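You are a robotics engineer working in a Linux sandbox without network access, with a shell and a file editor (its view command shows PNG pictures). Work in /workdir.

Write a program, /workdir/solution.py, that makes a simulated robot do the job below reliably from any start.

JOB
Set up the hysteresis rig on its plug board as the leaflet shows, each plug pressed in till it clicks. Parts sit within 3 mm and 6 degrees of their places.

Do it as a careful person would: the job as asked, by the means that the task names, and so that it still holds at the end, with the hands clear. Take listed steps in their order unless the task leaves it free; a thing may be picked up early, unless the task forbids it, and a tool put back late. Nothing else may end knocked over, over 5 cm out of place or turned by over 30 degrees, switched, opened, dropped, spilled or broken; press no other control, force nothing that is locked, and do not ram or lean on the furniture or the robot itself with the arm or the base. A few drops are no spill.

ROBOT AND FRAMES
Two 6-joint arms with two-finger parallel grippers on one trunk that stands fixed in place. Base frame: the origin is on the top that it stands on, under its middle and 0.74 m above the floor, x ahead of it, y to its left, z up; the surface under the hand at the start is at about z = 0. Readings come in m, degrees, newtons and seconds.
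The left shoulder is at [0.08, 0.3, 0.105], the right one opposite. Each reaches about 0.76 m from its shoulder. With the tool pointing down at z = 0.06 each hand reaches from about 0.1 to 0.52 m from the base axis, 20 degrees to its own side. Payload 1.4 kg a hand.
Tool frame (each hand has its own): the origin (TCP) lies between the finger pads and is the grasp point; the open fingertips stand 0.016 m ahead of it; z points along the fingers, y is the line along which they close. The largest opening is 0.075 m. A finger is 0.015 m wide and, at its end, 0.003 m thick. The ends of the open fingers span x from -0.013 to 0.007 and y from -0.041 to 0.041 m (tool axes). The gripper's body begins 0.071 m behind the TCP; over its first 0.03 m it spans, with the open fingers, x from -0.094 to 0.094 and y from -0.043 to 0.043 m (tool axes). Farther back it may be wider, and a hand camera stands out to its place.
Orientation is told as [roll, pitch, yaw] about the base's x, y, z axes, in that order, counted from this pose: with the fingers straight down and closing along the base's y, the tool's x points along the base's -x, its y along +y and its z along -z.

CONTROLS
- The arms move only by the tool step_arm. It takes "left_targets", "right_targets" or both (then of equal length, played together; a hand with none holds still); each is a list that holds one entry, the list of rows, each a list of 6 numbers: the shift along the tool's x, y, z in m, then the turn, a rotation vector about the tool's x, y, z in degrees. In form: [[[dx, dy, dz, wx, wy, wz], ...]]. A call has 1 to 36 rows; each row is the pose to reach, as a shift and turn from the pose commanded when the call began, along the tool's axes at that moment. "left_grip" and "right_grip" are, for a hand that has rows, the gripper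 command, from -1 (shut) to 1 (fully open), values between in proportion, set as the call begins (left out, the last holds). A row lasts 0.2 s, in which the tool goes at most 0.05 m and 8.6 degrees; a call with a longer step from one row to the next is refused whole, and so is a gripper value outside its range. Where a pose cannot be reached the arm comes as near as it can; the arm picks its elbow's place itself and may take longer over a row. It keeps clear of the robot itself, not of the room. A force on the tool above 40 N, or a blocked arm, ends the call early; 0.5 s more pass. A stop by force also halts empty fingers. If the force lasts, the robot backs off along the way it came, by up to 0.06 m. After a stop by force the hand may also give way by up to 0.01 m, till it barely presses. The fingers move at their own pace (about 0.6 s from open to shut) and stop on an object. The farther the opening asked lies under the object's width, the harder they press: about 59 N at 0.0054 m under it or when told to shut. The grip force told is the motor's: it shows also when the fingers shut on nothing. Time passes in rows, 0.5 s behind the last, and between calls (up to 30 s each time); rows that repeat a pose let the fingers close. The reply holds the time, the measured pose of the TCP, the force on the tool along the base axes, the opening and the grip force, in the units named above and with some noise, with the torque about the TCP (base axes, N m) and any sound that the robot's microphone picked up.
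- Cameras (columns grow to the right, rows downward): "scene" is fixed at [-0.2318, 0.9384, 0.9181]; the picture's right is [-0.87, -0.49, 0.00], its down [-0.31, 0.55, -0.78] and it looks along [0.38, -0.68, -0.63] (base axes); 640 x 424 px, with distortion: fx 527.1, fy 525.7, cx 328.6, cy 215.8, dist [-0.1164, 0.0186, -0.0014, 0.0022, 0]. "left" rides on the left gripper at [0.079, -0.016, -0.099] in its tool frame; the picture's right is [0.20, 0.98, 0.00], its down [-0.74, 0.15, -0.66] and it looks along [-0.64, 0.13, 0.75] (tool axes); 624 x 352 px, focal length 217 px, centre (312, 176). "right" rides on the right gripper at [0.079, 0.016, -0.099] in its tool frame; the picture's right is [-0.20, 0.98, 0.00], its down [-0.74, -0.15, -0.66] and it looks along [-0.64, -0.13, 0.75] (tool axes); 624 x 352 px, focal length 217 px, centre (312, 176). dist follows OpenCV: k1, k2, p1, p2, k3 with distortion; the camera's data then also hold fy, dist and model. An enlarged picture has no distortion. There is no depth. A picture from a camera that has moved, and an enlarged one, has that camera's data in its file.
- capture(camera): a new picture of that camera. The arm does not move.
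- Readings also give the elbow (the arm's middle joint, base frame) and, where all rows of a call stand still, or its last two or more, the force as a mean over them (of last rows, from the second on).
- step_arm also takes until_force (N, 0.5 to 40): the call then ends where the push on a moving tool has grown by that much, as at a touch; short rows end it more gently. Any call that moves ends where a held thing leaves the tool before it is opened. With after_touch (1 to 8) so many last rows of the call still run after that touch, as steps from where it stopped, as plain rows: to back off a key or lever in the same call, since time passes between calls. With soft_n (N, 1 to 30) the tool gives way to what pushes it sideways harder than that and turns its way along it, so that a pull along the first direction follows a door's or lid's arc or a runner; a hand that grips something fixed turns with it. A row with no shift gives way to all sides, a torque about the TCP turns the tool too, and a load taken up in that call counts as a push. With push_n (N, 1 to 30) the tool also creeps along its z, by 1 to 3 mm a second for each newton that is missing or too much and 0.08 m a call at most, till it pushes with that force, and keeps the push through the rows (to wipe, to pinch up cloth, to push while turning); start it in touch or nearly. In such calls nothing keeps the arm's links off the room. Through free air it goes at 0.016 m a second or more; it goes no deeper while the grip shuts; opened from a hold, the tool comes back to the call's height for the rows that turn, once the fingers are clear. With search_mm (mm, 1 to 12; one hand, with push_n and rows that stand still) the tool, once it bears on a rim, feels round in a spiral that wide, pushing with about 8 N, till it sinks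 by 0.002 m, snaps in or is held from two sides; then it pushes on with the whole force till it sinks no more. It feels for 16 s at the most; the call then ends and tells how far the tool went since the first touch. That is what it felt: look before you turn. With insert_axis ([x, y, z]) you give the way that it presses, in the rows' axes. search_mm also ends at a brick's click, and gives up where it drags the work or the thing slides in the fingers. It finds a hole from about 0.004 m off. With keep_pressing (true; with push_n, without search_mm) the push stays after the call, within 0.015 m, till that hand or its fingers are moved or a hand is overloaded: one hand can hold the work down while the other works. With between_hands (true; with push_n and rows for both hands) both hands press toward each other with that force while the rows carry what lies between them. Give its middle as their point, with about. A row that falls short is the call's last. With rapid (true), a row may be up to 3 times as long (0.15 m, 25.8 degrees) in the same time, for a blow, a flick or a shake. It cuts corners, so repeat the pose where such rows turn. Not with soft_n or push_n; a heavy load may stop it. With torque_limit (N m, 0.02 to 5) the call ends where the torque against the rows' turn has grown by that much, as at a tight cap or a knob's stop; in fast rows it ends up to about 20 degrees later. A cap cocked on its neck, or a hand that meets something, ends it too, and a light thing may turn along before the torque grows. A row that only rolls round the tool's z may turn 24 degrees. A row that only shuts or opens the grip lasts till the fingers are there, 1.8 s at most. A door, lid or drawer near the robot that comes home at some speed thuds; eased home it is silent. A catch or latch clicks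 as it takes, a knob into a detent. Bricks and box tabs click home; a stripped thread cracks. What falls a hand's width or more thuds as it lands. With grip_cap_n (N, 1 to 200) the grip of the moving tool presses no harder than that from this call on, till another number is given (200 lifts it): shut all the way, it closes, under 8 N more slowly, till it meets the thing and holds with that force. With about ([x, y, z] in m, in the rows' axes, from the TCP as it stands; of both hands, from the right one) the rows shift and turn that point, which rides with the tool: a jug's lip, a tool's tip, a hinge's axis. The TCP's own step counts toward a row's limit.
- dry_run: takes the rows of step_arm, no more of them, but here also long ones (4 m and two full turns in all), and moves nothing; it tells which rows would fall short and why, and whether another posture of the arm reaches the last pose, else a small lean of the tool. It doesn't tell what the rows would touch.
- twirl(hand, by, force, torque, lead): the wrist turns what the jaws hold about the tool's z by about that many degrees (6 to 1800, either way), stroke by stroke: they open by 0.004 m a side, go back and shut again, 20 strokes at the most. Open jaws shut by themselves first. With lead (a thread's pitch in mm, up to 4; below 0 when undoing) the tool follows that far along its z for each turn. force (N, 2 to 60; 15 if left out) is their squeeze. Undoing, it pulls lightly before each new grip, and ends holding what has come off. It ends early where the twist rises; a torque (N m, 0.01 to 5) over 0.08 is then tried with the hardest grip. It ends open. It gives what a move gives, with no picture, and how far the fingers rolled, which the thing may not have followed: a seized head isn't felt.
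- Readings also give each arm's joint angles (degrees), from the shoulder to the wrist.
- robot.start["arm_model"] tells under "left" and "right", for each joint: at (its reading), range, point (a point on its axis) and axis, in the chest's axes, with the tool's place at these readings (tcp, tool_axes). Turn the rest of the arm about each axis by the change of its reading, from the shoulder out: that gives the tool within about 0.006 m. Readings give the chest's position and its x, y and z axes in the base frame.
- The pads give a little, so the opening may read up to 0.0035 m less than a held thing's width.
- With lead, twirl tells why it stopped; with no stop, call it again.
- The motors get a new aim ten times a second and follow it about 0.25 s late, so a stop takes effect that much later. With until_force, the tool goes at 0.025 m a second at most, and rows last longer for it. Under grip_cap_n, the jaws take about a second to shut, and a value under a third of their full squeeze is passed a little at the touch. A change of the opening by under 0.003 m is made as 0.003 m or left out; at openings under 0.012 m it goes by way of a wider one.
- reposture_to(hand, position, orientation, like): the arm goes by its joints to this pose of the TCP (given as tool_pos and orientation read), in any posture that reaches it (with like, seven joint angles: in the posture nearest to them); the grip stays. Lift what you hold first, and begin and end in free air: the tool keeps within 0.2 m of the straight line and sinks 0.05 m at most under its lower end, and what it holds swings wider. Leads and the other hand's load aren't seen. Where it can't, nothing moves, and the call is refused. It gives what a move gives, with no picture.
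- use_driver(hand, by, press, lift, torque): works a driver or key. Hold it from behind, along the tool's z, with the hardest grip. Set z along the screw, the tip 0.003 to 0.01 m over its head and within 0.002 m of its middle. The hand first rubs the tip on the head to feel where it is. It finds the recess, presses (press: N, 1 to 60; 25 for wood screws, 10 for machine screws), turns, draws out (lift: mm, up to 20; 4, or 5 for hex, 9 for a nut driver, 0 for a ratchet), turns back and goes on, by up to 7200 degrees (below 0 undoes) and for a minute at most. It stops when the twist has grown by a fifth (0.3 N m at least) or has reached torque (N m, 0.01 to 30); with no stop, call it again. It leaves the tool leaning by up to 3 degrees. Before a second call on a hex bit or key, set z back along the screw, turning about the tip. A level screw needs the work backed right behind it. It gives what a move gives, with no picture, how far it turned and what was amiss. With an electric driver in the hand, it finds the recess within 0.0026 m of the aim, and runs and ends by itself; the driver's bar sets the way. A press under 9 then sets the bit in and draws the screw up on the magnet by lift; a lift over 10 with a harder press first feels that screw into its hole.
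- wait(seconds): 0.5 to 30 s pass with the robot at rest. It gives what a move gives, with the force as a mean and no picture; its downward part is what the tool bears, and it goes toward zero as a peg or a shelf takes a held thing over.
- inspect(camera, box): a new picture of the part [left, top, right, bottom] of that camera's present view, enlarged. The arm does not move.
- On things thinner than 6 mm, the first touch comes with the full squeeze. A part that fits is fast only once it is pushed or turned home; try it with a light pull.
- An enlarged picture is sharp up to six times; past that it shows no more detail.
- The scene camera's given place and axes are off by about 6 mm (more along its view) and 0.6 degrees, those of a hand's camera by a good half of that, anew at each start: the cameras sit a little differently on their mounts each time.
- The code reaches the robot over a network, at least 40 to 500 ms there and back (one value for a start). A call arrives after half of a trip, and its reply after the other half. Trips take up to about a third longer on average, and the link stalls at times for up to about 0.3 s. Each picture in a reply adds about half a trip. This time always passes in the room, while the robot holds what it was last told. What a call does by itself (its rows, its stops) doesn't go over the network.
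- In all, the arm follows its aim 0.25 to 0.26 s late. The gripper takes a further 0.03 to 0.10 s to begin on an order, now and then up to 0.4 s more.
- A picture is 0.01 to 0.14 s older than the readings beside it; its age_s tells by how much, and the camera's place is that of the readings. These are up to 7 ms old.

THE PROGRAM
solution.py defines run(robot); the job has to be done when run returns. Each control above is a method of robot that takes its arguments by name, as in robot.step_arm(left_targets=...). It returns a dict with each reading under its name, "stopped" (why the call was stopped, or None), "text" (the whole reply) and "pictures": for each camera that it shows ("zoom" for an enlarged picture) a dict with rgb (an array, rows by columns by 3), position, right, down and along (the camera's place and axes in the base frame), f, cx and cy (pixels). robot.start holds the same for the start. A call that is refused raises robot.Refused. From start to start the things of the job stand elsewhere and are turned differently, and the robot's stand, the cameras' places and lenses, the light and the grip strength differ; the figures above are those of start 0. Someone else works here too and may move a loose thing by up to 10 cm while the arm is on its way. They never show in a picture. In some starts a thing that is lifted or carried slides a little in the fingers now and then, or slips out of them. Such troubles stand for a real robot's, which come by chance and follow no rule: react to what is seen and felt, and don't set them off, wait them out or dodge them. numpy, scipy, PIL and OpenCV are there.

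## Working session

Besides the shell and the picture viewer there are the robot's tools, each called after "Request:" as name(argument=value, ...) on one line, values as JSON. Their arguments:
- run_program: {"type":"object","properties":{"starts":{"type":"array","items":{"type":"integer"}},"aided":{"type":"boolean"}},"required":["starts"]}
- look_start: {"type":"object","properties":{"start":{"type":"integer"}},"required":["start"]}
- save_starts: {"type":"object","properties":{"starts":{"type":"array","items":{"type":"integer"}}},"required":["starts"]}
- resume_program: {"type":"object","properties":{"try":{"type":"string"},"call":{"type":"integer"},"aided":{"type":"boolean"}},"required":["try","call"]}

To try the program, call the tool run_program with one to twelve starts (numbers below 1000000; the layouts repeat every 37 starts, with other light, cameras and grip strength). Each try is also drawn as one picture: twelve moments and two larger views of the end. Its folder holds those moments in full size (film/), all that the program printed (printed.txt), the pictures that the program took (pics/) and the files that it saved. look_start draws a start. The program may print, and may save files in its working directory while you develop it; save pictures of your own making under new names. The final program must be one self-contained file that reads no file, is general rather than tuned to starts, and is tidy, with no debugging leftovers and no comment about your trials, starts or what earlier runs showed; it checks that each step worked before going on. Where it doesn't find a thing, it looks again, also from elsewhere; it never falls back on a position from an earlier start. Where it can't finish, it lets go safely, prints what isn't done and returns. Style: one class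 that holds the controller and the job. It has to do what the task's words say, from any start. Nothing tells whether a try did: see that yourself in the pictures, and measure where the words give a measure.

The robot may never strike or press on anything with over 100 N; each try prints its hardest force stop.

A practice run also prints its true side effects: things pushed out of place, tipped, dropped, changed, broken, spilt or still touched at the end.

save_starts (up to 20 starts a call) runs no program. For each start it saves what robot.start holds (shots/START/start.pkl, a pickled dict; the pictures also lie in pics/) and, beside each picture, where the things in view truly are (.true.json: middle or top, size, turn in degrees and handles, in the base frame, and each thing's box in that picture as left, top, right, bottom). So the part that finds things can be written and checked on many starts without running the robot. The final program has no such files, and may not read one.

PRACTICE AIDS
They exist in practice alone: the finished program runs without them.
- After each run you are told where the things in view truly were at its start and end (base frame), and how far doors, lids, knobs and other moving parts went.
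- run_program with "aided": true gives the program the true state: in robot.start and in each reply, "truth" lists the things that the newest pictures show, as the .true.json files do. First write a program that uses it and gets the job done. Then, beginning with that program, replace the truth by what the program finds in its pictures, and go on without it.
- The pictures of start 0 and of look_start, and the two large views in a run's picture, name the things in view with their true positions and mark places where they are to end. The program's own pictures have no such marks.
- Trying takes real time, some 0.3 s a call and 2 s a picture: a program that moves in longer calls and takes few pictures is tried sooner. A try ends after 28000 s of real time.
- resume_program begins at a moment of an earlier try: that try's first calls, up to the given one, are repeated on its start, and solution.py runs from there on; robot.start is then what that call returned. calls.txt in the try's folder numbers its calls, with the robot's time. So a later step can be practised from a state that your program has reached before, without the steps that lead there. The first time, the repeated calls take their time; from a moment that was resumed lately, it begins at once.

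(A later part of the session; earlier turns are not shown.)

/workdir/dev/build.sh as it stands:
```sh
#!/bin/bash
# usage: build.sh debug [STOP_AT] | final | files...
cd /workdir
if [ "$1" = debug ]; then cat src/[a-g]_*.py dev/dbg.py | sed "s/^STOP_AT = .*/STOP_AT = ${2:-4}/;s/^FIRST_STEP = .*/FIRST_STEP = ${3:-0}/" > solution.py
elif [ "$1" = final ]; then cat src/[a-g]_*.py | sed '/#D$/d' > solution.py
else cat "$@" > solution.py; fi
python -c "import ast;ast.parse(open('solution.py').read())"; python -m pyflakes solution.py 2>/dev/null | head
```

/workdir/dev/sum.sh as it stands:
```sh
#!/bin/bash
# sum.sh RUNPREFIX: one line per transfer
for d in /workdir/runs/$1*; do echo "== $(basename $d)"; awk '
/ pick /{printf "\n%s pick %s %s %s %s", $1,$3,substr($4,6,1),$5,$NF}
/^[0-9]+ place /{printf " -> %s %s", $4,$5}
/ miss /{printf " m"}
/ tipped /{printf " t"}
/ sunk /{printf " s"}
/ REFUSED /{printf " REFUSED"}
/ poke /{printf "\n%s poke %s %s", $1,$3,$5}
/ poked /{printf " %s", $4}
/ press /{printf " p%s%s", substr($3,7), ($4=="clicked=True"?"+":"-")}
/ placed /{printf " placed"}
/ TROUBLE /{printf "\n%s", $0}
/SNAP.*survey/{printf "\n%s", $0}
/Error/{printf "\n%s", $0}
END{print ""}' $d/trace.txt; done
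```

Request:
resume_program(try="038_start14", call=213)

```text
start 14: the program ran to its end; ended at 1193 s after 500 calls; force stops 0; side effects: none; picture: runs/040_start14/film.png
truly, at the start (base frame, m): plug board middle [0.27, 0.031, 0.019], turned -6.0 degrees; ferrite core middle [0.387, 0.277, 0.043], turned -51.0 degrees; red coil middle [0.234, 0.19, 0.025], turned 123.0 degrees; blue coil middle [0.278, 0.342, 0.028], turned -80.0 degrees; ferrite yoke middle [0.196, 0.297, 0.022], turned 97.0 degrees; fuse plug middle [0.275, -0.415, 0.009], turned 54.0 degrees; yellow resistor plug middle [0.409, -0.168, 0.009], turned -46.0 degrees; orange resistor plug middle [0.371, -0.238, 0.027], turned -90.0 degrees; capacitor plug middle [0.384, -0.42, 0.009], turned -27.0 degrees; link plug middle [0.155, -0.349, 0.009], turned 76.0 degrees; link plug middle [0.239, -0.342, 0.027], turned -90.0 degrees; link plug middle [0.225, -0.165, 0.009], turned -125.0 degrees; link plug middle [0.371, -0.29, 0.027], turned -90.0 degrees; link plug middle [0.371, -0.342, 0.027], turned -90.0 degrees; plug block middle [0.305, -0.29, 0.01], turned -90.0 degrees; coil board middle [0.281, 0.299, 0.004], turned -80.0 degrees
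truly, at the end (base frame, m): plug board middle [0.27, 0.031, 0.019], turned -6.0 degrees; ferrite core middle [0.275, 0.071, 0.061], turned -6.0 degrees; red coil middle [0.241, 0.075, 0.066], turned 84.0 degrees; blue coil middle [0.309, 0.068, 0.066], turned 84.0 degrees; ferrite yoke middle [0.276, 0.071, 0.103], turned 174.0 degrees; yellow resistor plug middle [0.146, -0.009, 0.034], turned -6.0 degrees; orange resistor plug middle [0.414, 0.057, 0.033], turned 174.0 degrees; capacitor plug middle [0.385, -0.033, 0.033], turned -6.0 degrees; link plug middle [0.205, -0.015, 0.034], turned 174.0 degrees; link plug middle [0.183, 0.08, 0.033], turned -6.0 degrees; link plug middle [0.265, -0.021, 0.034], turned 174.0 degrees; link plug middle [0.366, 0.062, 0.033], turned -6.0 degrees; link plug middle [0.325, -0.027, 0.033], turned 174.0 degrees; blue t-shirt middle [0.237, 0.573, 0.044], its own corners (two of the hem, then the upper outer ends) [[0.143, 0.564, 0.003], [0.247, 0.591, 0.002], [0.156, 0.444, 0.012], [0.168, 0.632, 0.001]], the middle of its top edge [0.347, 0.54, 0.005], 12% lying open; coil board middle [0.281, 0.299, 0.004], turned -80.0 degrees; yellow lens cloth middle [0.23, -0.582, 0.022], its own corners [[0.196, -0.501, 0.001], [0.187, -0.574, 0.018], [0.246, -0.715, 0.001], [0.199, -0.598, 0.028]], 18% lying open
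Looking again: there was no way to bring the link plug
The hysteresis rig is set up.
done 13 cpu 133
```

```bash
cd /workdir && grep -n "poke\|dragged\|TROUBLE\|parts" runs/040_start14/trace.txt | cut -c1-260 | head; bash dev/sum.sh 040_start14 | cut -c1-200
```

```text
2:346 poke link hand=right tool=[ 142 -346   34] z[-0.1  0.3 -1. ] x[-0.2  0.9  0.3]
10:359 dragged move=[ 20 -35   0] z[0. 0. 1.] x[ 1. -0.  0.] force=[-1.2  3.2  2.9] off=[-1.7  3.9 -1.1  0.7  0.6 -0.5]
13:362 TROUBLE there was no way to bring the link plug
75:451 parts link^:0.84[174  80  40] link^:0.84[357  63  40] link^:0.79[257 -20  40] link^:0.76[317 -26  40] orange^:0.87[ 364 -237   34] core:0.79[377 278  42] yoke:0.71[185 297  22] red:0.62[225 190  25] blue:0.66[268 342  28] yellow:0.70[ 405 -160    9] gre
== 040_start14

346 poke link tool=[
362 TROUBLE there was no way to bring the link plug
362 SNAP 221 survey
451 pick link r cost=12.9 on=None -> cost=9.92 on=None
500 pick link r cost=8.42 on=None -> cost=4.8 on=block s placed
538 pick link r cost=2.3 on=block -> cost=1 on=board p16+ placed
572 pick orange r cost=3.4 on=block -> cost=1.93 on=board m s p16+ placed
616 pick green r cost=11.8 on=None -> cost=10.2 on=None
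652 pick green r cost=8.39 on=None -> cost=4.77 on=block placed
691 pick green r cost=2.32 on=block -> cost=1.01 on=board p16+ placed
727 pick white r cost=11.7 on=None -> cost=9.76 on=None
764 pick white r cost=8.26 on=None -> cost=4.63 on=block placed
797 pick white r cost=2.3 on=block -> cost=1 on=board m m m m p12+ placed
860 pick yellow r cost=11.7 on=None -> cost=9.75 on=None
898 pick yellow r cost=8.25 on=None -> cost=4.63 on=block m placed
945 pick yellow r cost=2.3 on=block -> cost=1 on=board p12+ placed
978 pick core l cost=2.62 on=None -> cost=1.36 on=board t placed
1024 pick red l cost=3.83 on=None -> cost=2.16 on=board t placed
1073 pick blue l cost=4.31 on=None -> cost=2.19 on=board t placed
1130 pick yoke l cost=2.07 on=None -> cost=1.04 on=board t placed
```

View /workdir/runs/040_start14/film.png

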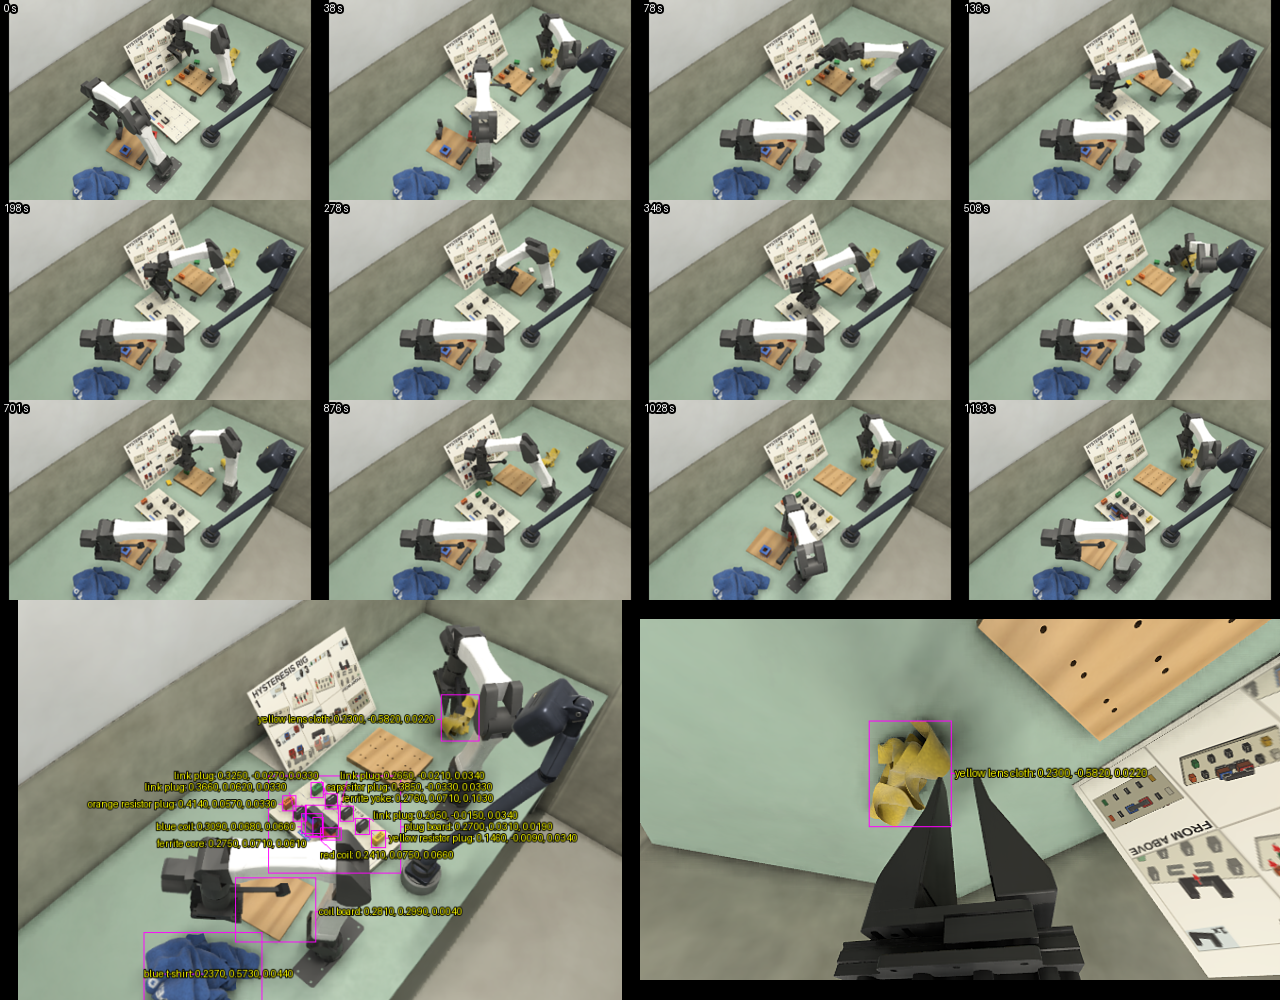

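```bash
cd /workdir && bash dev/build.sh debug 6 0
```

```text
(no output)
```

Request:
run_program(starts=[11,23,4,5,7,8,15,17])

```text
start 11: the program ran to its end; ended at 1136 s after 632 calls; force stops 0; side effects: none; picture: runs/041_start11/film.png
truly, at the start (base frame, m): plug board middle [0.375, 0.05, 0.019], turned -90.0 degrees; ferrite core middle [0.443, 0.365, 0.043], turned -70.0 degrees; red coil middle [0.323, 0.244, 0.026], turned 86.0 degrees; blue coil middle [0.431, 0.259, 0.028], turned 21.0 degrees; ferrite yoke middle [0.265, 0.377, 0.022], turned 127.0 degrees; fuse plug middle [0.206, -0.17, 0.009], turned -102.0 degrees; yellow resistor plug middle [0.289, -0.24, 0.027], turned -90.0 degrees; orange resistor plug middle [0.494, -0.225, 0.009], turned -172.0 degrees; capacitor plug middle [0.355, -0.188, 0.027], turned -90.0 degrees; link plug middle [0.289, -0.188, 0.027], turned -90.0 degrees; link plug middle [0.289, -0.292, 0.027], turned -90.0 degrees; link plug middle [0.411, -0.361, 0.009], turned -12.0 degrees; link plug middle [0.437, -0.135, 0.009], turned -2.0 degrees; link plug middle [0.481, -0.313, 0.009], turned -94.0 degrees; plug block middle [0.355, -0.24, 0.01], turned -90.0 degrees; coil board middle [0.355, 0.34, 0.004], turned -90.0 degrees
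truly, at the end (base frame, m): plug board middle [0.375, 0.05, 0.019], turned -90.0 degrees; ferrite core middle [0.414, 0.049, 0.061], turned -90.0 degrees; red coil middle [0.415, 0.083, 0.066], turned 180.0 degrees; blue coil middle [0.414, 0.015, 0.066], turned -90.0 degrees; ferrite yoke middle [0.415, 0.049, 0.103], turned 90.0 degrees; fuse plug middle [0.415, 0.19, 0.034], turned 90.0 degrees; yellow resistor plug middle [0.323, 0.17, 0.033], turned -90.0 degrees; orange resistor plug middle [0.415, -0.09, 0.033], turned 90.0 degrees; capacitor plug middle [0.323, -0.07, 0.034], turned -90.0 degrees; link plug middle [0.415, 0.142, 0.033], turned -90.0 degrees; link plug middle [0.323, 0.11, 0.033], turned -90.0 degrees; link plug middle [0.415, -0.042, 0.033], turned -90.0 degrees; link plug middle [0.323, -0.01, 0.034], turned -90.0 degrees; link plug middle [0.323, 0.05, 0.033], turned -90.0 degrees; yellow lens cloth middle [0.28, -0.532, 0.022], its own corners [[0.246, -0.451, 0.001], [0.237, -0.524, 0.018], [0.296, -0.665, 0.001], [0.249, -0.548, 0.028]], 18% lying open; coil board middle [0.355, 0.34, 0.004], turned -90.0 degrees
The hysteresis rig is set up.
done 13 cpu 326

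start 23: the program ran to its end; ended at 1441 s after 859 calls; force stops 0; side effects: none; picture: runs/041_start23/film.png
truly, at the start (base frame, m): plug board middle [0.257, 0.011, 0.019], turned 162.0 degrees; ferrite core middle [0.404, 0.362, 0.043], turned -104.0 degrees; red coil middle [0.301, 0.276, 0.028], turned -167.0 degrees; blue coil middle [0.306, 0.373, 0.028], turned -27.0 degrees; ferrite yoke middle [0.314, 0.206, 0.022], turned -11.0 degrees; fuse plug middle [0.172, -0.386, 0.009], turned -88.0 degrees; yellow resistor plug middle [0.31, -0.176, 0.009], turned 113.0 degrees; orange resistor plug middle [0.373, -0.256, 0.027], turned -94.0 degrees; capacitor plug middle [0.379, -0.185, 0.009], turned -56.0 degrees; link plug middle [0.241, -0.247, 0.027], turned -94.0 degrees; link plug middle [0.443, -0.36, 0.009], turned 98.0 degrees; link plug middle [0.213, -0.185, 0.009], turned 2.0 degrees; link plug middle [0.369, -0.308, 0.027], turned -94.0 degrees; link plug middle [0.366, -0.359, 0.027], turned -94.0 degrees; coil board middle [0.314, 0.29, 0.004], turned -86.0 degrees; plug block middle [0.303, -0.303, 0.01], turned -94.0 degrees
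truly, at the end (base frame, m): plug board middle [0.257, 0.011, 0.019], turned 162.0 degrees; ferrite core middle [0.246, -0.027, 0.061], turned 162.0 degrees; red coil middle [0.278, -0.037, 0.066], turned 162.0 degrees; blue coil middle [0.213, -0.017, 0.066], turned 162.0 degrees; ferrite yoke middle [0.246, -0.027, 0.103], turned -18.0 degrees; fuse plug middle [0.378, -0.07, 0.033], turned 162.0 degrees; yellow resistor plug middle [0.387, 0.024, 0.034], turned 162.0 degrees; orange resistor plug middle [0.111, 0.015, 0.034], turned -18.0 degrees; capacitor plug middle [0.159, 0.096, 0.034], turned -18.0 degrees; link plug middle [0.216, 0.078, 0.034], turned -18.0 degrees; link plug middle [0.157, 0.0, 0.033], turned -18.0 degrees; link plug middle [0.333, -0.056, 0.033], turned 162.0 degrees; link plug middle [0.273, 0.06, 0.033], turned -18.0 degrees; link plug middle [0.33, 0.042, 0.033], turned 162.0 degrees; blue t-shirt middle [0.237, 0.573, 0.044], its own corners (two of the hem, then the upper outer ends) [[0.143, 0.564, 0.003], [0.247, 0.591, 0.002], [0.156, 0.444, 0.012], [0.168, 0.632, 0.001]], the middle of its top edge [0.347, 0.54, 0.005], 12% lying open; yellow lens cloth middle [0.23, -0.582, 0.022], its own corners [[0.196, -0.501, 0.001], [0.187, -0.574, 0.018], [0.246, -0.715, 0.001], [0.199, -0.598, 0.028]], 18% lying open
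Looking again: the fingers do not get round the link plug
Looking again: the link plug is not where it was
Looking again: the fingers do not get round the link plug
Looking again: the arm fell short
The hysteresis rig is set up.
done 13 cpu 415

start 4: the program ran to its end; ended at 1234 s after 745 calls; force stops 0; side effects: none; picture: runs/041_start4/film.png
truly, at the start (base frame, m): plug board middle [0.38, 0.049, 0.019], turned -89.0 degrees; ferrite core middle [0.453, 0.346, 0.043], turned 61.0 degrees; red coil middle [0.356, 0.342, 0.028], turned -126.0 degrees; blue coil middle [0.359, 0.418, 0.028], turned -121.0 degrees; ferrite yoke middle [0.256, 0.36, 0.022], turned 56.0 degrees; fuse plug middle [0.322, -0.369, 0.021], turned 74.0 degrees; yellow resistor plug middle [0.202, -0.271, 0.009], turned -162.0 degrees; orange resistor plug middle [0.433, -0.137, 0.013], turned 91.0 degrees; capacitor plug middle [0.355, -0.188, 0.027], turned -90.0 degrees; link plug middle [0.289, -0.188, 0.027], turned -90.0 degrees; link plug middle [0.289, -0.292, 0.027], turned -90.0 degrees; link plug middle [0.287, -0.139, 0.016], turned 80.0 degrees; link plug middle [0.448, -0.329, 0.027], turned 85.0 degrees; link plug middle [0.421, -0.292, 0.027], turned -90.0 degrees; coil board middle [0.359, 0.347, 0.004], turned -100.0 degrees; plug block middle [0.355, -0.24, 0.01], turned -90.0 degrees
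truly, at the end (base frame, m): plug board middle [0.38, 0.049, 0.019], turned -89.0 degrees; ferrite core middle [0.419, 0.05, 0.061], turned -89.0 degrees; red coil middle [0.419, 0.084, 0.066], turned 91.0 degrees; blue coil middle [0.42, 0.016, 0.066], turned 91.0 degrees; ferrite yoke middle [0.419, 0.049, 0.103], turned -89.0 degrees; fuse plug middle [0.416, 0.19, 0.033], turned -89.0 degrees; yellow resistor plug middle [0.325, 0.168, 0.033], turned -89.0 degrees; orange resistor plug middle [0.423, -0.09, 0.033], turned 91.0 degrees; capacitor plug middle [0.331, -0.072, 0.033], turned -89.0 degrees; link plug middle [0.417, 0.142, 0.033], turned -89.0 degrees; link plug middle [0.422, -0.042, 0.033], turned -89.0 degrees; link plug middle [0.327, 0.048, 0.033], turned 91.0 degrees; link plug middle [0.329, -0.012, 0.033], turned -89.0 degrees; link plug middle [0.326, 0.108, 0.034], turned -89.0 degrees; yellow lens cloth middle [0.28, -0.532, 0.022], its own corners [[0.246, -0.451, 0.001], [0.237, -0.524, 0.018], [0.296, -0.665, 0.001], [0.249, -0.548, 0.028]], 18% lying open; coil board middle [0.359, 0.347, 0.004], turned -100.0 degrees
Looking again: the link plug is not where it was
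Looking again: the link plug is not where it was
The hysteresis rig is set up.
done 13 cpu 326

start 5: the program ran to its end; ended at 911 s after 536 calls; force stops 0; side effects: none; picture: runs/041_start5/film.png
truly, at the start (base frame, m): plug board middle [0.364, 0.017, 0.019], turned -88.0 degrees; ferrite core middle [0.427, 0.338, 0.043], turned -150.0 degrees; red coil middle [0.423, 0.252, 0.028], turned 73.0 degrees; blue coil middle [0.348, 0.337, 0.028], turned -92.0 degrees; ferrite yoke middle [0.259, 0.323, 0.022], turned -57.0 degrees; fuse plug middle [0.355, -0.342, 0.027], turned -90.0 degrees; yellow resistor plug middle [0.289, -0.29, 0.027], turned -90.0 degrees; orange resistor plug middle [0.421, -0.238, 0.027], turned -90.0 degrees; capacitor plug middle [0.245, -0.188, 0.009], turned 176.0 degrees; link plug middle [0.23, -0.253, 0.009], turned 89.0 degrees; link plug middle [0.207, -0.369, 0.009], turned 115.0 degrees; link plug middle [0.355, -0.29, 0.027], turned -90.0 degrees; link plug middle [0.421, -0.29, 0.027], turned -90.0 degrees; link plug middle [0.303, -0.411, 0.009], turned -155.0 degrees; plug block middle [0.355, -0.29, 0.01], turned -90.0 degrees; coil board middle [0.342, 0.295, 0.004], turned -92.0 degrees
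truly, at the end (base frame, m): plug board middle [0.364, 0.017, 0.019], turned -88.0 degrees; ferrite core middle [0.403, 0.018, 0.061], turned 92.0 degrees; red coil middle [0.402, 0.052, 0.066], turned 92.0 degrees; blue coil middle [0.405, -0.016, 0.066], turned 92.0 degrees; ferrite yoke middle [0.403, 0.017, 0.103], turned -88.0 degrees; fuse plug middle [0.399, 0.158, 0.033], turned 92.0 degrees; yellow resistor plug middle [0.308, 0.135, 0.033], turned 92.0 degrees; orange resistor plug middle [0.409, -0.122, 0.033], turned 92.0 degrees; capacitor plug middle [0.316, -0.105, 0.034], turned 92.0 degrees; link plug middle [0.314, -0.045, 0.033], turned -88.0 degrees; link plug middle [0.312, 0.015, 0.034], turned -88.0 degrees; link plug middle [0.401, 0.11, 0.033], turned -88.0 degrees; link plug middle [0.31, 0.075, 0.033], turned 92.0 degrees; link plug middle [0.407, -0.074, 0.033], turned 92.0 degrees; blue t-shirt middle [0.287, 0.573, 0.044], its own corners (two of the hem, then the upper outer ends) [[0.193, 0.564, 0.003], [0.297, 0.591, 0.002], [0.206, 0.444, 0.012], [0.218, 0.632, 0.001]], the middle of its top edge [0.397, 0.54, 0.005], 12% lying open; yellow lens cloth middle [0.28, -0.582, 0.021], its own corners [[0.246, -0.5, 0.001], [0.237, -0.574, 0.018], [0.297, -0.715, 0.001], [0.249, -0.598, 0.028]], 18% lying open
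The hysteresis rig is set up.
done 13 cpu 242

start 7: the program ran to its end; ended at 1654 s after 900 calls; force stops 0; side effects: none; picture: runs/041_start7/film.png
truly, at the start (base frame, m): plug board middle [0.368, 0.064, 0.019], turned -89.0 degrees; ferrite core middle [0.34, 0.418, 0.043], turned -3.0 degrees; red coil middle [0.361, 0.3, 0.028], turned -37.0 degrees; blue coil middle [0.344, 0.369, 0.028], turned -177.0 degrees; ferrite yoke middle [0.25, 0.347, 0.019], turned -24.0 degrees; fuse plug middle [0.284, -0.367, 0.009], turned -127.0 degrees; yellow resistor plug middle [0.415, -0.131, 0.009], turned 173.0 degrees; orange resistor plug middle [0.464, -0.136, 0.009], turned 174.0 degrees; capacitor plug middle [0.345, -0.131, 0.009], turned -137.0 degrees; link plug middle [0.205, -0.212, 0.009], turned 180.0 degrees; link plug middle [0.289, -0.292, 0.027], turned -90.0 degrees; link plug middle [0.355, -0.24, 0.027], turned -90.0 degrees; link plug middle [0.498, -0.308, 0.009], turned -169.0 degrees; link plug middle [0.421, -0.292, 0.027], turned -90.0 degrees; plug block middle [0.355, -0.24, 0.01], turned -90.0 degrees; coil board middle [0.349, 0.351, 0.004], turned -87.0 degrees
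truly, at the end (base frame, m): plug board middle [0.368, 0.063, 0.019], turned -89.0 degrees; ferrite core middle [0.408, 0.064, 0.061], turned -89.0 degrees; red coil middle [0.408, 0.098, 0.066], turned -89.0 degrees; blue coil middle [0.409, 0.03, 0.066], turned 1.0 degrees; ferrite yoke middle [0.408, 0.063, 0.103], turned 91.0 degrees; fuse plug middle [0.405, 0.204, 0.033], turned -89.0 degrees; yellow resistor plug middle [0.314, 0.183, 0.034], turned 91.0 degrees; orange resistor plug middle [0.41, -0.076, 0.033], turned -89.0 degrees; capacitor plug middle [0.318, -0.057, 0.034], turned 91.0 degrees; link plug middle [0.409, -0.028, 0.034], turned -89.0 degrees; link plug middle [0.406, 0.156, 0.033], turned 91.0 degrees; link plug middle [0.316, 0.063, 0.033], turned -89.0 degrees; link plug middle [0.317, 0.003, 0.033], turned 91.0 degrees; link plug middle [0.315, 0.123, 0.033], turned -89.0 degrees; yellow lens cloth middle [0.28, -0.532, 0.022], its own corners [[0.246, -0.451, 0.001], [0.237, -0.524, 0.018], [0.296, -0.665, 0.001], [0.249, -0.548, 0.028]], 18% lying open; coil board middle [0.349, 0.351, 0.004], turned -87.0 degrees
Looking again: the yellow resistor plug has slid in the fingers
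The hysteresis rig is set up.
done 13 cpu 451

start 8: the program ran to its end; ended at 1347 s after 754 calls; force stops 0; side effects: none; picture: runs/041_start8/film.png
truly, at the start (base frame, m): plug board middle [0.315, 0.054, 0.019], turned -6.0 degrees; ferrite core middle [0.356, 0.394, 0.043], turned 64.0 degrees; red coil middle [0.343, 0.255, 0.026], turned -70.0 degrees; blue coil middle [0.451, 0.445, 0.025], turned -81.0 degrees; ferrite yoke middle [0.268, 0.384, 0.022], turned 148.0 degrees; fuse plug middle [0.491, -0.296, 0.009], turned -20.0 degrees; yellow resistor plug middle [0.289, -0.24, 0.027], turned -90.0 degrees; orange resistor plug middle [0.421, -0.188, 0.027], turned -90.0 degrees; capacitor plug middle [0.355, -0.188, 0.027], turned -90.0 degrees; link plug middle [0.481, -0.241, 0.009], turned 120.0 degrees; link plug middle [0.413, -0.344, 0.009], turned -37.0 degrees; link plug middle [0.355, -0.24, 0.027], turned -90.0 degrees; link plug middle [0.421, -0.24, 0.027], turned -90.0 degrees; link plug middle [0.421, -0.292, 0.027], turned -90.0 degrees; plug block middle [0.355, -0.24, 0.01], turned -90.0 degrees; coil board middle [0.351, 0.35, 0.004], turned -93.0 degrees
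truly, at the end (base frame, m): plug board middle [0.315, 0.055, 0.019], turned -6.0 degrees; ferrite core middle [0.32, 0.095, 0.061], turned -6.0 degrees; red coil middle [0.286, 0.098, 0.066], turned -6.0 degrees; blue coil middle [0.354, 0.091, 0.066], turned 84.0 degrees; ferrite yoke middle [0.321, 0.094, 0.103], turned 174.0 degrees; fuse plug middle [0.18, 0.108, 0.034], turned -6.0 degrees; yellow resistor plug middle [0.191, 0.015, 0.033], turned 174.0 degrees; orange resistor plug middle [0.459, 0.08, 0.033], turned 174.0 degrees; capacitor plug middle [0.43, -0.009, 0.033], turned 174.0 degrees; link plug middle [0.251, 0.009, 0.033], turned 174.0 degrees; link plug middle [0.31, 0.003, 0.033], turned 174.0 degrees; link plug middle [0.37, -0.003, 0.034], turned -6.0 degrees; link plug middle [0.411, 0.085, 0.034], turned 174.0 degrees; link plug middle [0.228, 0.104, 0.033], turned 174.0 degrees; yellow lens cloth middle [0.28, -0.532, 0.022], its own corners [[0.246, -0.451, 0.001], [0.237, -0.524, 0.018], [0.296, -0.665, 0.001], [0.249, -0.548, 0.028]], 18% lying open; coil board middle [0.351, 0.35, 0.004], turned -93.0 degrees
Looking again: there was no way to bring the fuse plug
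Looking again: the blue coil is not where it was
The hysteresis rig is set up.
done 13 cpu 299

start 15: the program ran to its end; ended at 1347 s after 842 calls; force stops 0; side effects: none; picture: runs/041_start15/film.png
truly, at the start (base frame, m): plug board middle [0.325, 0.0, 0.019], turned -90.0 degrees; ferrite core middle [0.337, 0.432, 0.01], turned -159.0 degrees; red coil middle [0.24, 0.388, 0.026], turned -29.0 degrees; blue coil middle [0.323, 0.234, 0.028], turned 10.0 degrees; ferrite yoke middle [0.241, 0.232, 0.022], turned -121.0 degrees; fuse plug middle [0.305, -0.342, 0.027], turned -90.0 degrees; yellow resistor plug middle [0.313, -0.42, 0.009], turned 99.0 degrees; orange resistor plug middle [0.248, -0.398, 0.009], turned -102.0 degrees; capacitor plug middle [0.254, -0.187, 0.013], turned 90.0 degrees; link plug middle [0.239, -0.238, 0.027], turned -90.0 degrees; link plug middle [0.239, -0.342, 0.027], turned -90.0 degrees; link plug middle [0.441, -0.305, 0.009], turned -178.0 degrees; link plug middle [0.437, -0.235, 0.009], turned 2.0 degrees; link plug middle [0.371, -0.342, 0.027], turned -90.0 degrees; coil board middle [0.315, 0.296, 0.004], turned -88.0 degrees; plug block middle [0.305, -0.29, 0.01], turned -90.0 degrees
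truly, at the end (base frame, m): plug board middle [0.325, 0.0, 0.019], turned -90.0 degrees; ferrite core middle [0.364, 0.0, 0.061], turned 90.0 degrees; red coil middle [0.364, 0.034, 0.066], turned 180.0 degrees; blue coil middle [0.365, -0.034, 0.066], turned -90.0 degrees; ferrite yoke middle [0.365, 0.0, 0.103], turned 90.0 degrees; fuse plug middle [0.365, 0.14, 0.033], turned 90.0 degrees; yellow resistor plug middle [0.273, 0.12, 0.034], turned -90.0 degrees; orange resistor plug middle [0.365, -0.14, 0.033], turned 90.0 degrees; capacitor plug middle [0.273, -0.12, 0.033], turned 90.0 degrees; link plug middle [0.273, 0.0, 0.033], turned -90.0 degrees; link plug middle [0.273, 0.06, 0.033], turned -90.0 degrees; link plug middle [0.273, -0.06, 0.033], turned 90.0 degrees; link plug middle [0.365, -0.092, 0.033], turned -90.0 degrees; link plug middle [0.365, 0.092, 0.033], turned -90.0 degrees; blue t-shirt middle [0.237, 0.573, 0.044], its own corners (two of the hem, then the upper outer ends) [[0.143, 0.564, 0.004], [0.247, 0.591, 0.002], [0.156, 0.444, 0.012], [0.168, 0.632, 0.001]], the middle of its top edge [0.347, 0.54, 0.005], 12% lying open; plug block middle [0.306, -0.294, 0.01], turned -90.0 degrees
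Looking again: the arm was stopped: stopped in row 4 (right hand): the held thing left the tool; the commanded pose is now the measured one
Looking again: the arm was stopped: stopped in row 4 (left hand): the held thing left the tool; the commanded pose is now the measured one
Looking again: the arm was stopped: stopped in row 4 (left hand): the held thing left the tool; the commanded pose is now the measured one
The hysteresis rig is set up.
done 13 cpu 305

start 17: the program ran to its end; ended at 938 s after 616 calls; force stops 0; side effects: none; picture: runs/041_start17/film.png
truly, at the start (base frame, m): plug board middle [0.271, -0.051, 0.019], turned -133.0 degrees; ferrite core middle [0.406, 0.268, 0.043], turned 1.0 degrees; red coil middle [0.306, 0.204, 0.028], turned -96.0 degrees; blue coil middle [0.365, 0.34, 0.026], turned 18.0 degrees; ferrite yoke middle [0.274, 0.305, 0.022], turned 28.0 degrees; fuse plug middle [0.305, -0.392, 0.027], turned -90.0 degrees; yellow resistor plug middle [0.239, -0.34, 0.027], turned -90.0 degrees; capacitor plug middle [0.305, -0.288, 0.027], turned -90.0 degrees; link plug middle [0.239, -0.288, 0.027], turned -90.0 degrees; link plug middle [0.239, -0.392, 0.027], turned -90.0 degrees; link plug middle [0.305, -0.34, 0.027], turned -90.0 degrees; link plug middle [0.447, -0.33, 0.009], turned -7.0 degrees; link plug middle [0.418, -0.461, 0.009], turned 105.0 degrees; plug block middle [0.305, -0.34, 0.01], turned -90.0 degrees; coil board middle [0.306, 0.247, 0.004], turned -96.0 degrees; hysteresis rig leaflet middle [0.573, -0.273, 0.133], turned -92.0 degrees
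truly, at the end (base frame, m): plug board middle [0.271, -0.051, 0.019], turned -133.0 degrees; ferrite core middle [0.3, -0.077, 0.061], turned -133.0 degrees; red coil middle [0.323, -0.052, 0.066], turned -43.0 degrees; blue coil middle [0.277, -0.103, 0.066], turned -133.0 degrees; ferrite yoke middle [0.301, -0.078, 0.103], turned 47.0 degrees; fuse plug middle [0.395, 0.025, 0.033], turned 47.0 degrees; yellow resistor plug middle [0.314, 0.072, 0.033], turned 47.0 degrees; orange resistor plug middle [0.205, -0.181, 0.034], turned -133.0 degrees; capacitor plug middle [0.152, -0.105, 0.034], turned 47.0 degrees; link plug middle [0.363, -0.011, 0.033], turned -133.0 degrees; link plug middle [0.233, -0.016, 0.033], turned 47.0 degrees; link plug middle [0.273, 0.028, 0.033], turned -133.0 degrees; link plug middle [0.238, -0.146, 0.033], turned -133.0 degrees; link plug middle [0.192, -0.06, 0.034], turned 47.0 degrees; blue t-shirt middle [0.237, 0.523, 0.044], its own corners (two of the hem, then the upper outer ends) [[0.143, 0.514, 0.003], [0.247, 0.541, 0.002], [0.156, 0.394, 0.012], [0.168, 0.582, 0.001]], the middle of its top edge [0.347, 0.49, 0.005], 12% lying open; plug block middle [0.305, -0.342, 0.01], turned -90.0 degrees
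The hysteresis rig is set up.
done 13 cpu 185
```

```bash
cd /workdir && cp -r src old/src_041; for s in 23 4 7 8 15; do bash dev/sum.sh 041_start$s | cut -c1-170; done
```

```text
== 041_start23

0 SNAP 0 survey
123 pick link r cost=2.32 on=block -> cost=1.01 on=board p16+ placed
162 pick link r cost=2.32 on=block -> cost=1.01 on=board p16+ placed
194 pick link r cost=2.32 on=block -> cost=1.01 on=board p16+ placed
226 pick link r cost=9.99 on=None
263 TROUBLE the fingers do not get round the link plug
265 SNAP 155 survey
340 pick link r cost=11.1 on=None -> cost=8.09 on=None
394 pick link r cost=5.59 on=None -> cost=1.56 on=board s p16+ placed
439 pick link r cost=11.3 on=None
463 TROUBLE the link plug is not where it was
463 SNAP 273 survey
539 pick link r cost=10.3 on=None
577 TROUBLE the fingers do not get round the link plug
579 SNAP 354 survey
655 pick link r cost=11.3 on=None -> cost=8.26 on=None
714 pick link r cost=5.76 on=None -> cost=1.75 on=board s p16+ placed
755 pick yellow r cost=11.4 on=None -> cost=5.71 on=None
794 pick yellow l cost=3.65 on=None -> cost=1.75 on=board s p16+ placed
837 pick green r cost=11.7 on=None -> cost=9.8 on=None
881 pick green r cost=8.3 on=None -> cost=4.72 on=block placed
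917 pick green r cost=2.32 on=block -> cost=1.01 on=board p12+ placed
947 pick white r cost=12.4 on=None
968 TROUBLE the arm fell short
970 SNAP 578 survey
1117 pick white r cost=13.5 on=None -> cost=9.12 on=None
1160 pick white r cost=5.84 on=None -> cost=2.12 on=board p16+ placed
1198 pick orange r cost=2.65 on=block -> cost=1.35 on=board m p32+ placed
1241 pick core l cost=2.72 on=None -> cost=1.36 on=board t placed
1283 pick red l cost=4.01 on=None -> cost=2.15 on=board t placed
1330 pick blue l cost=3.96 on=None -> cost=2.16 on=board t placed
1379 pick yoke l cost=2.07 on=None -> cost=1.04 on=board t placed
== 041_start4

0 SNAP 0 survey
150 pick link l cost=5.28 on=block -> cost=2.1 on=board m p16+ placed
218 pick link r cost=2.35 on=None
226 TROUBLE the link plug is not where it was
226 SNAP 118 survey
299 pick link r cost=2.37 on=block -> cost=1.03 on=board p16+ placed
361 pick link r cost=2.32 on=block -> cost=1.01 on=board m p20+ placed
398 pick link r cost=10.9 on=None
431 TROUBLE the link plug is not where it was
431 SNAP 246 survey
506 pick link l cost=3.27 on=None -> cost=1.58 on=board p16+ placed
561 pick link r cost=11.6 on=None -> cost=9.7 on=None
603 pick link r cost=8.2 on=None -> cost=4.6 on=block placed
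641 pick link r cost=2.3 on=block -> cost=1 on=board p16+ placed
670 pick white r cost=8.55 on=None -> cost=7.25 on=block m placed
711 pick white l cost=5.27 on=block -> cost=2.1 on=board m m m p28+ placed
775 pick yellow r cost=9.86 on=None -> cost=7.53 on=None
806 pick yellow l cost=5.6 on=None -> cost=2 on=board m m p12+ placed
862 pick orange r cost=9.45 on=None -> cost=7.49 on=None
895 pick orange r cost=5.6 on=None -> cost=2.69 on=board p20+ placed
940 pick green r cost=2.3 on=block -> cost=1 on=board m p20+ placed
974 pick core l cost=2.77 on=None -> cost=1.38 on=board t placed
1018 pick red l cost=4.01 on=None -> cost=3.2 on=board t placed
1066 pick blue l cost=6.51 on=None -> cost=5.51 on=None
1094 pick blue r cost=4.01 on=None -> cost=6.18 on=board t t placed
1172 pick yoke l cost=2.79 on=None -> cost=1.71 on=board t placed
== 041_start7

0 SNAP 0 survey
83 pick link r cost=8.55 on=block -> cost=7.25 on=block placed
144 pick link l cost=5.24 on=block -> cost=2.13 on=board m m m m s p16+ placed
233 pick link r cost=2.37 on=block -> cost=1.06 on=board m m m p32- placed
300 poke link tool=[311 p12+ height=0.566
320 pick link r cost=2.32 on=block -> cost=1.01 on=board p16+ placed
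359 pick link r cost=11.6 on=None -> cost=9.72 on=None
414 pick link r cost=8.22 on=None -> cost=4.61 on=block placed
455 pick link r cost=2.32 on=block -> cost=1.04 on=board m p16+ placed
496 pick link r cost=12.6 on=None -> cost=6.56 on=None
543 pick link r cost=3.78 on=None -> cost=1.48 on=board m p16+ placed
587 pick white r cost=12.4 on=None -> cost=10.5 on=None
632 pick white l cost=7.95 on=None -> cost=1.48 on=board m m m p16+ placed
702 pick yellow r cost=11.5 on=None -> cost=5.75 on=None
749 pick yellow r cost=3.65 on=None -> cost=8.17 on=None
770 TROUBLE the yellow resistor plug has slid in the fingers
772 SNAP 416 survey -> cost=3.52 on=board m m m m m m m m m m m m REFUSED -> cost=12 on=None
1014 pick yellow r cost=7.94 on=None -> cost=13 on=None
1063 pick yellow r cost=10.3 on=None -> cost=7.15 on=board m m m p36- placed
1152 poke yellow tool=[311 p12+ height=1.12
1175 pick orange r cost=10.3 on=None -> cost=7.28 on=None
1224 pick orange r cost=5.77 on=None -> cost=2.87 on=board p20+ placed
1268 pick green r cost=12.3 on=None -> cost=9.7 on=None
1313 pick green r cost=8.2 on=None -> cost=4.59 on=block placed
1348 pick green r cost=2.3 on=block -> cost=1 on=board p16+ placed
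1378 pick core l cost=2.77 on=None -> cost=1.38 on=board t placed
1420 pick red l cost=5.01 on=None -> cost=6.19 on=board t t t t placed
1536 pick blue l cost=5.01 on=None -> cost=2.15 on=board t placed
1590 pick yoke l cost=2.94 on=None -> cost=1.53 on=board t placed
== 041_start8

0 SNAP 0 survey
186 pick link r cost=5.25 on=block -> cost=2.22 on=board p16+ placed
255 pick link r cost=2.37 on=block -> cost=1.03 on=board m p16+ placed
300 pick link r cost=2.37 on=block -> cost=1.03 on=board p16+ placed
336 pick link r cost=11 on=None -> cost=8.02 on=None
390 pick link r cost=5.52 on=None -> cost=1.51 on=board m m p16+ placed
448 pick link r cost=12.8 on=None -> cost=9.75 on=None
491 pick link r cost=8.22 on=None -> cost=4.61 on=block placed
527 pick link r cost=2.32 on=block -> cost=1.01 on=board m m p16+ placed
577 pick orange r cost=5.87 on=block -> cost=4.57 on=block m placed
614 pick orange l cost=2.69 on=block -> cost=1.14 on=board m s p16+ placed
669 pick green r cost=2.45 on=block -> cost=1.14 on=board p20+ placed
711 pick yellow r cost=2.3 on=block -> cost=1 on=board m m p12+ placed
754 TROUBLE there was no way to bring the fuse plug
754 SNAP 403 survey
917 pick white r cost=11.5 on=None -> cost=7.4 on=None
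964 pick white l cost=3.75 on=None -> cost=1.43 on=board m m m s p16+ placed
1034 pick core l cost=2.6 on=None -> cost=1.35 on=board t placed
1073 pick red l cost=3.82 on=None -> cost=6.15 on=board t placed
1125 pick blue l cost=3.89 on=None
1130 TROUBLE the blue coil is not where it was
1130 SNAP 613 survey
1214 pick blue l cost=4.01 on=None -> cost=3.16 on=board t placed
1286 pick yoke l cost=2.07 on=None -> cost=1.04 on=board t placed
== 041_start15

0 SNAP 0 survey
80 pick link r cost=2.48 on=block -> cost=1.23 on=board p16+ placed
137 pick link r cost=2.32 on=block -> cost=1.01 on=board m p16+ placed
175 pick link r cost=2.3 on=block -> cost=1 on=board p16+ placed
204 pick link r cost=10.3 on=None -> cost=7.92 on=None
253 TROUBLE the arm was stopped: stopped in row 4 (right hand): the held thing left the tool; the commanded pose is now the measured one
255 SNAP 161 survey
333 pick link r cost=5.89 on=None -> cost=1.99 on=board m p16+ placed
405 pick link r cost=13.1 on=None -> cost=10.8 on=None
448 pick link r cost=8.53 on=None -> cost=5.12 on=block placed
483 pick link r cost=2.3 on=block -> cost=1 on=board p16+ placed
514 pick white r cost=5.29 on=block -> cost=2.15 on=board p20+ placed
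555 pick yellow r cost=11.7 on=None -> cost=10.1 on=None
598 pick yellow r cost=8.27 on=None -> cost=4.66 on=block m m m m s placed
668 pick yellow r cost=2.37 on=block -> cost=1.03 on=board p16+ placed
706 pick orange r cost=9.35 on=None -> cost=7.1 on=None
734 pick orange r cost=5.6 on=None -> cost=2 on=board p16+ placed
770 pick green r cost=9.43 on=None -> cost=7.48 on=None
801 pick green r cost=5.6 on=None -> cost=2 on=board m p16+ placed
845 pick core l cost=12.1 on=None -> cost=9.53 on=None
889 pick core l cost=8.03 on=None -> cost=4.66 on=None
927 pick core l cost=2.65 on=None
939 TROUBLE the arm was stopped: stopped in row 4 (left hand): the held thing left the tool; the commanded pose is now the measured one
940 SNAP 558 survey
1018 pick core l cost=3.27 on=None -> cost=1.03 on=board t placed
1076 pick red l cost=3.84 on=None
1088 TROUBLE the arm was stopped: stopped in row 4 (left hand): the held thing left the tool; the commanded pose is now the measured one
1089 SNAP 671 survey
1166 pick red l cost=5.83 on=None -> cost=2.15 on=board t placed
1235 pick blue l cost=3.92 on=None -> cost=2.17 on=board t placed
1284 pick yoke l cost=2.52 on=None -> cost=1.44 on=board t placed
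```

```bash
cd /workdir && awk '$1>=226 && $1<=265' runs/041_start23/trace.txt | grep -v pict | cut -c1-200; echo ...; awk '$1>=439 && $1<=463' runs/041_start23/trace.txt | grep -v pict | cut -c1-200;  echo ...; awk '$1>=539 && $1<=579' runs/041_start23/trace.txt | grep -v pict | cut -c1-200; echo ...; awk '$1>=947 && $1<=970' runs/041_start23/trace.txt | grep -v pict | cut -c1-330; cat dev/shw.py
```

```text
226   move r 5  [ 0.2  0.9 -1.6 -0.2  0.1  0. ] F [-0.9  0.9 -2.4] w32.1  
226 placed link on=board goal=True clicked=True miss=[ 0.  0.  0.  0.  0. -0.]
226 SNAP 148 transfer
226 pick link hand=right cost=9.99 tool=[ 445 -353   22] z[ 0. -0. -1.] x[-1.   0.1 -0. ] width=0.036 gap=0.007 on=None
259   move r 18  [-0.4  0.4  1.4  0.3 -0.4  0.1] F [-1.3 -0.1  1.7] w50.1  
259  fit 75  link 0.71 n68 c0.91 [ 1.2  0.3 -0.1  0.1  0.3  0.5]
260   move r 3  [-2.2  0.9  1.4  0.7  0.2 -0.1] F [ 0.  -0.7  3.1] w50.1  
260  fit 76  link 0.80 n68 c1.00 [ 0.5 -0.6 -0.1  0.1  0.3 -0. ]
262   move r 2  [-2.5  1.5  2.   0.5  0.6  0.3] F [-3.7  0.2  2.8] w50.1  
263   move r 4 T [-4.   1.6  4.8  0.8  0.7  0.3] F [-3.9 -1.3  9.9] w50.1  
263 TROUBLE the fingers do not get round the link plug
265   move r 5  [ 1.5  0.  -4.1  0.3 -0.  -0.1] F [-1.2  0.  -1.2] w50.1  
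265 SNAP 155 survey
...
439   move r 5  [ 0.6  0.4 -1.2  0.  -0.   0.3] F [ 1.5 -0.1 -1. ] w50.1  
439 placed link on=board goal=True clicked=True miss=[0. 0. 0. 0. 0. 0.]
439 SNAP 270 transfer
439 pick link hand=right cost=11.3 tool=[ 446 -352   28] z[ 0. -0. -1.] x[ 0.1  1.  -0. ] width=0.028 gap=0.007 on=None
462   move r 36  [-1.2 -0.  -0.1 -0.1  0.1  0.1] F [-2.7 -0.1  0.4] w42.1  
463   move r 2  [-1.7 -0.  -0.  -0.2 -0.   0.3] F [-1.2  1.  -0.7] w42.1  
463  fit 143  link 0.00 n71 c0.00 [-0.3 -0.8  0.  -0.  -0.  -0.2]
463 TROUBLE the link plug is not where it was
463 SNAP 273 survey
...
539   move r 13  [-0.9  1.   1.4  0.3  0.3 -0.3] F [ 2.1 -1.6  0.9] w19.1  
539 check link share=0.962 count=344
539 check link share=0.945 count=400
539 check link share=0.94 count=335
539 check link share=0.956 count=320
539 parts link^:0.73[321 -51  40] link^:0.75[317  46  40] link^:0.73[259  64  40] link^:0.81[202  81  40] orange^:0.90[ 365 -250   34] core:0.75[385 369  43] yoke:0.67[298 210  21] red:0.68[283 280  2
539 SNAP 347 transfer
539 pick link hand=right cost=10.3 tool=[ 444 -267   22] z[ 0. -0. -1.] x[-1.   0.1 -0. ] width=0.036 gap=0.007 on=None
573   move r 11  [-0.3  1.1  1.4  0.1 -0.  -0.2] F [ 0.3 -1.2  0.6] w50.1  
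573  fit 198  link 0.79 n67 c1.00 [1.6 0.2 0.1 0.1 0.4 0.2]
574   move r 3  [-0.5 -0.2  1.9  0.1 -0.4 -0.1] F [0.1 0.2 1.5] w50.1  
574  fit 199  link 0.79 n68 c0.95 [ 0.1 -0.9  0.1  0.1  0.4 -0.2]
576   move r 2  [ 0.2  0.3  1.   0.1  0.2 -0. ] F [-4.7  0.  -0.6] w50.1  
577   move r 4 T [-5.2  1.7  2.8  0.7  1.1  0.7] F [ 0.9 -0.4  6.3] w50.1  
577 TROUBLE the fingers do not get round the link plug
579   move r 5  [ 1.7  0.8 -0.4  0.1 -0.1  0.3] F [-1.2 -1.1 -0.4] w50.1  
579 SNAP 354 survey
...
947   move r 5  [-0.7  0.5 -2.5 -0.1 -0.  -0. ] F [-0.1 -2.  -2. ] w32.0  
947 placed green on=board goal=True clicked=True miss=[-0.  0.  0.  0.  0. -0.]
947 SNAP 571 transfer
947 pick white hand=right cost=12.4 tool=[ 168 -377   28] z[ 0. -0. -1.] x[-1.  -0.1 -0. ] width=0.028 gap=0.0045 on=None
964   move r 18  [-1.3 -0.4  1.  -0.1  0.2 -0.1] F [ 1.5 -0.1 -0.2] w37.1  
964  fit 296  white 0.63 n66 c0.68 [-0.2  0.1  0.8 -0.  -0.2 -1. ]
966   move r 3  [-1.4 -0.8  0.5  0.1  0.2  0.1] F [-0.4  0.8  1.6] w37.1  
966  fit 297  white 0.61 n72 c0.68 [ 0.2 -0.1  0.6 -0.  -0.2 -0. ]
967   move r 2  [-1.1 -0.1 -0.1  0.1  0.2  0.2] F [ 2.3 -0.4  0. ] w37.1  
968   move r 4 T [-0.7 -0.  15.1  0.1  0.2  0.2] F [-0.4 -0.6  0.8] w37.1  right hand out of reach, approached as far as the arm can: row 2 (row 2: the arm would meet the robot's body; short by 0.007 m and 0.0 degrees)
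968 TROUBLE the arm fell short
970   move r 4  [ 1.2 -0.1 -1.7 -0.1 -0.1 -0.3] F [-0.3 -0.2 -1.4] w37.1  
970 SNAP 578 survey
exec(open('/workdir/dev/rl.py').read())
# shw.py RUN:k ... overlays from several runs
Ls={};ims=[]
for a in sys.argv[1:]:
    r,ks=a.split(':');L=Ls.setdefault(r,None) or loadrun(r);Ls[r]=L
    for k in ks.split(','):
        im=overlay(getview(L,int(k)),1.25 if len(sys.argv)>1 else 2);cv2.putText(im,r[-7:]+':'+k,(5,20),0,.7,(0,0,255),2);ims.append(im)
mont(ims,2,'f')
```

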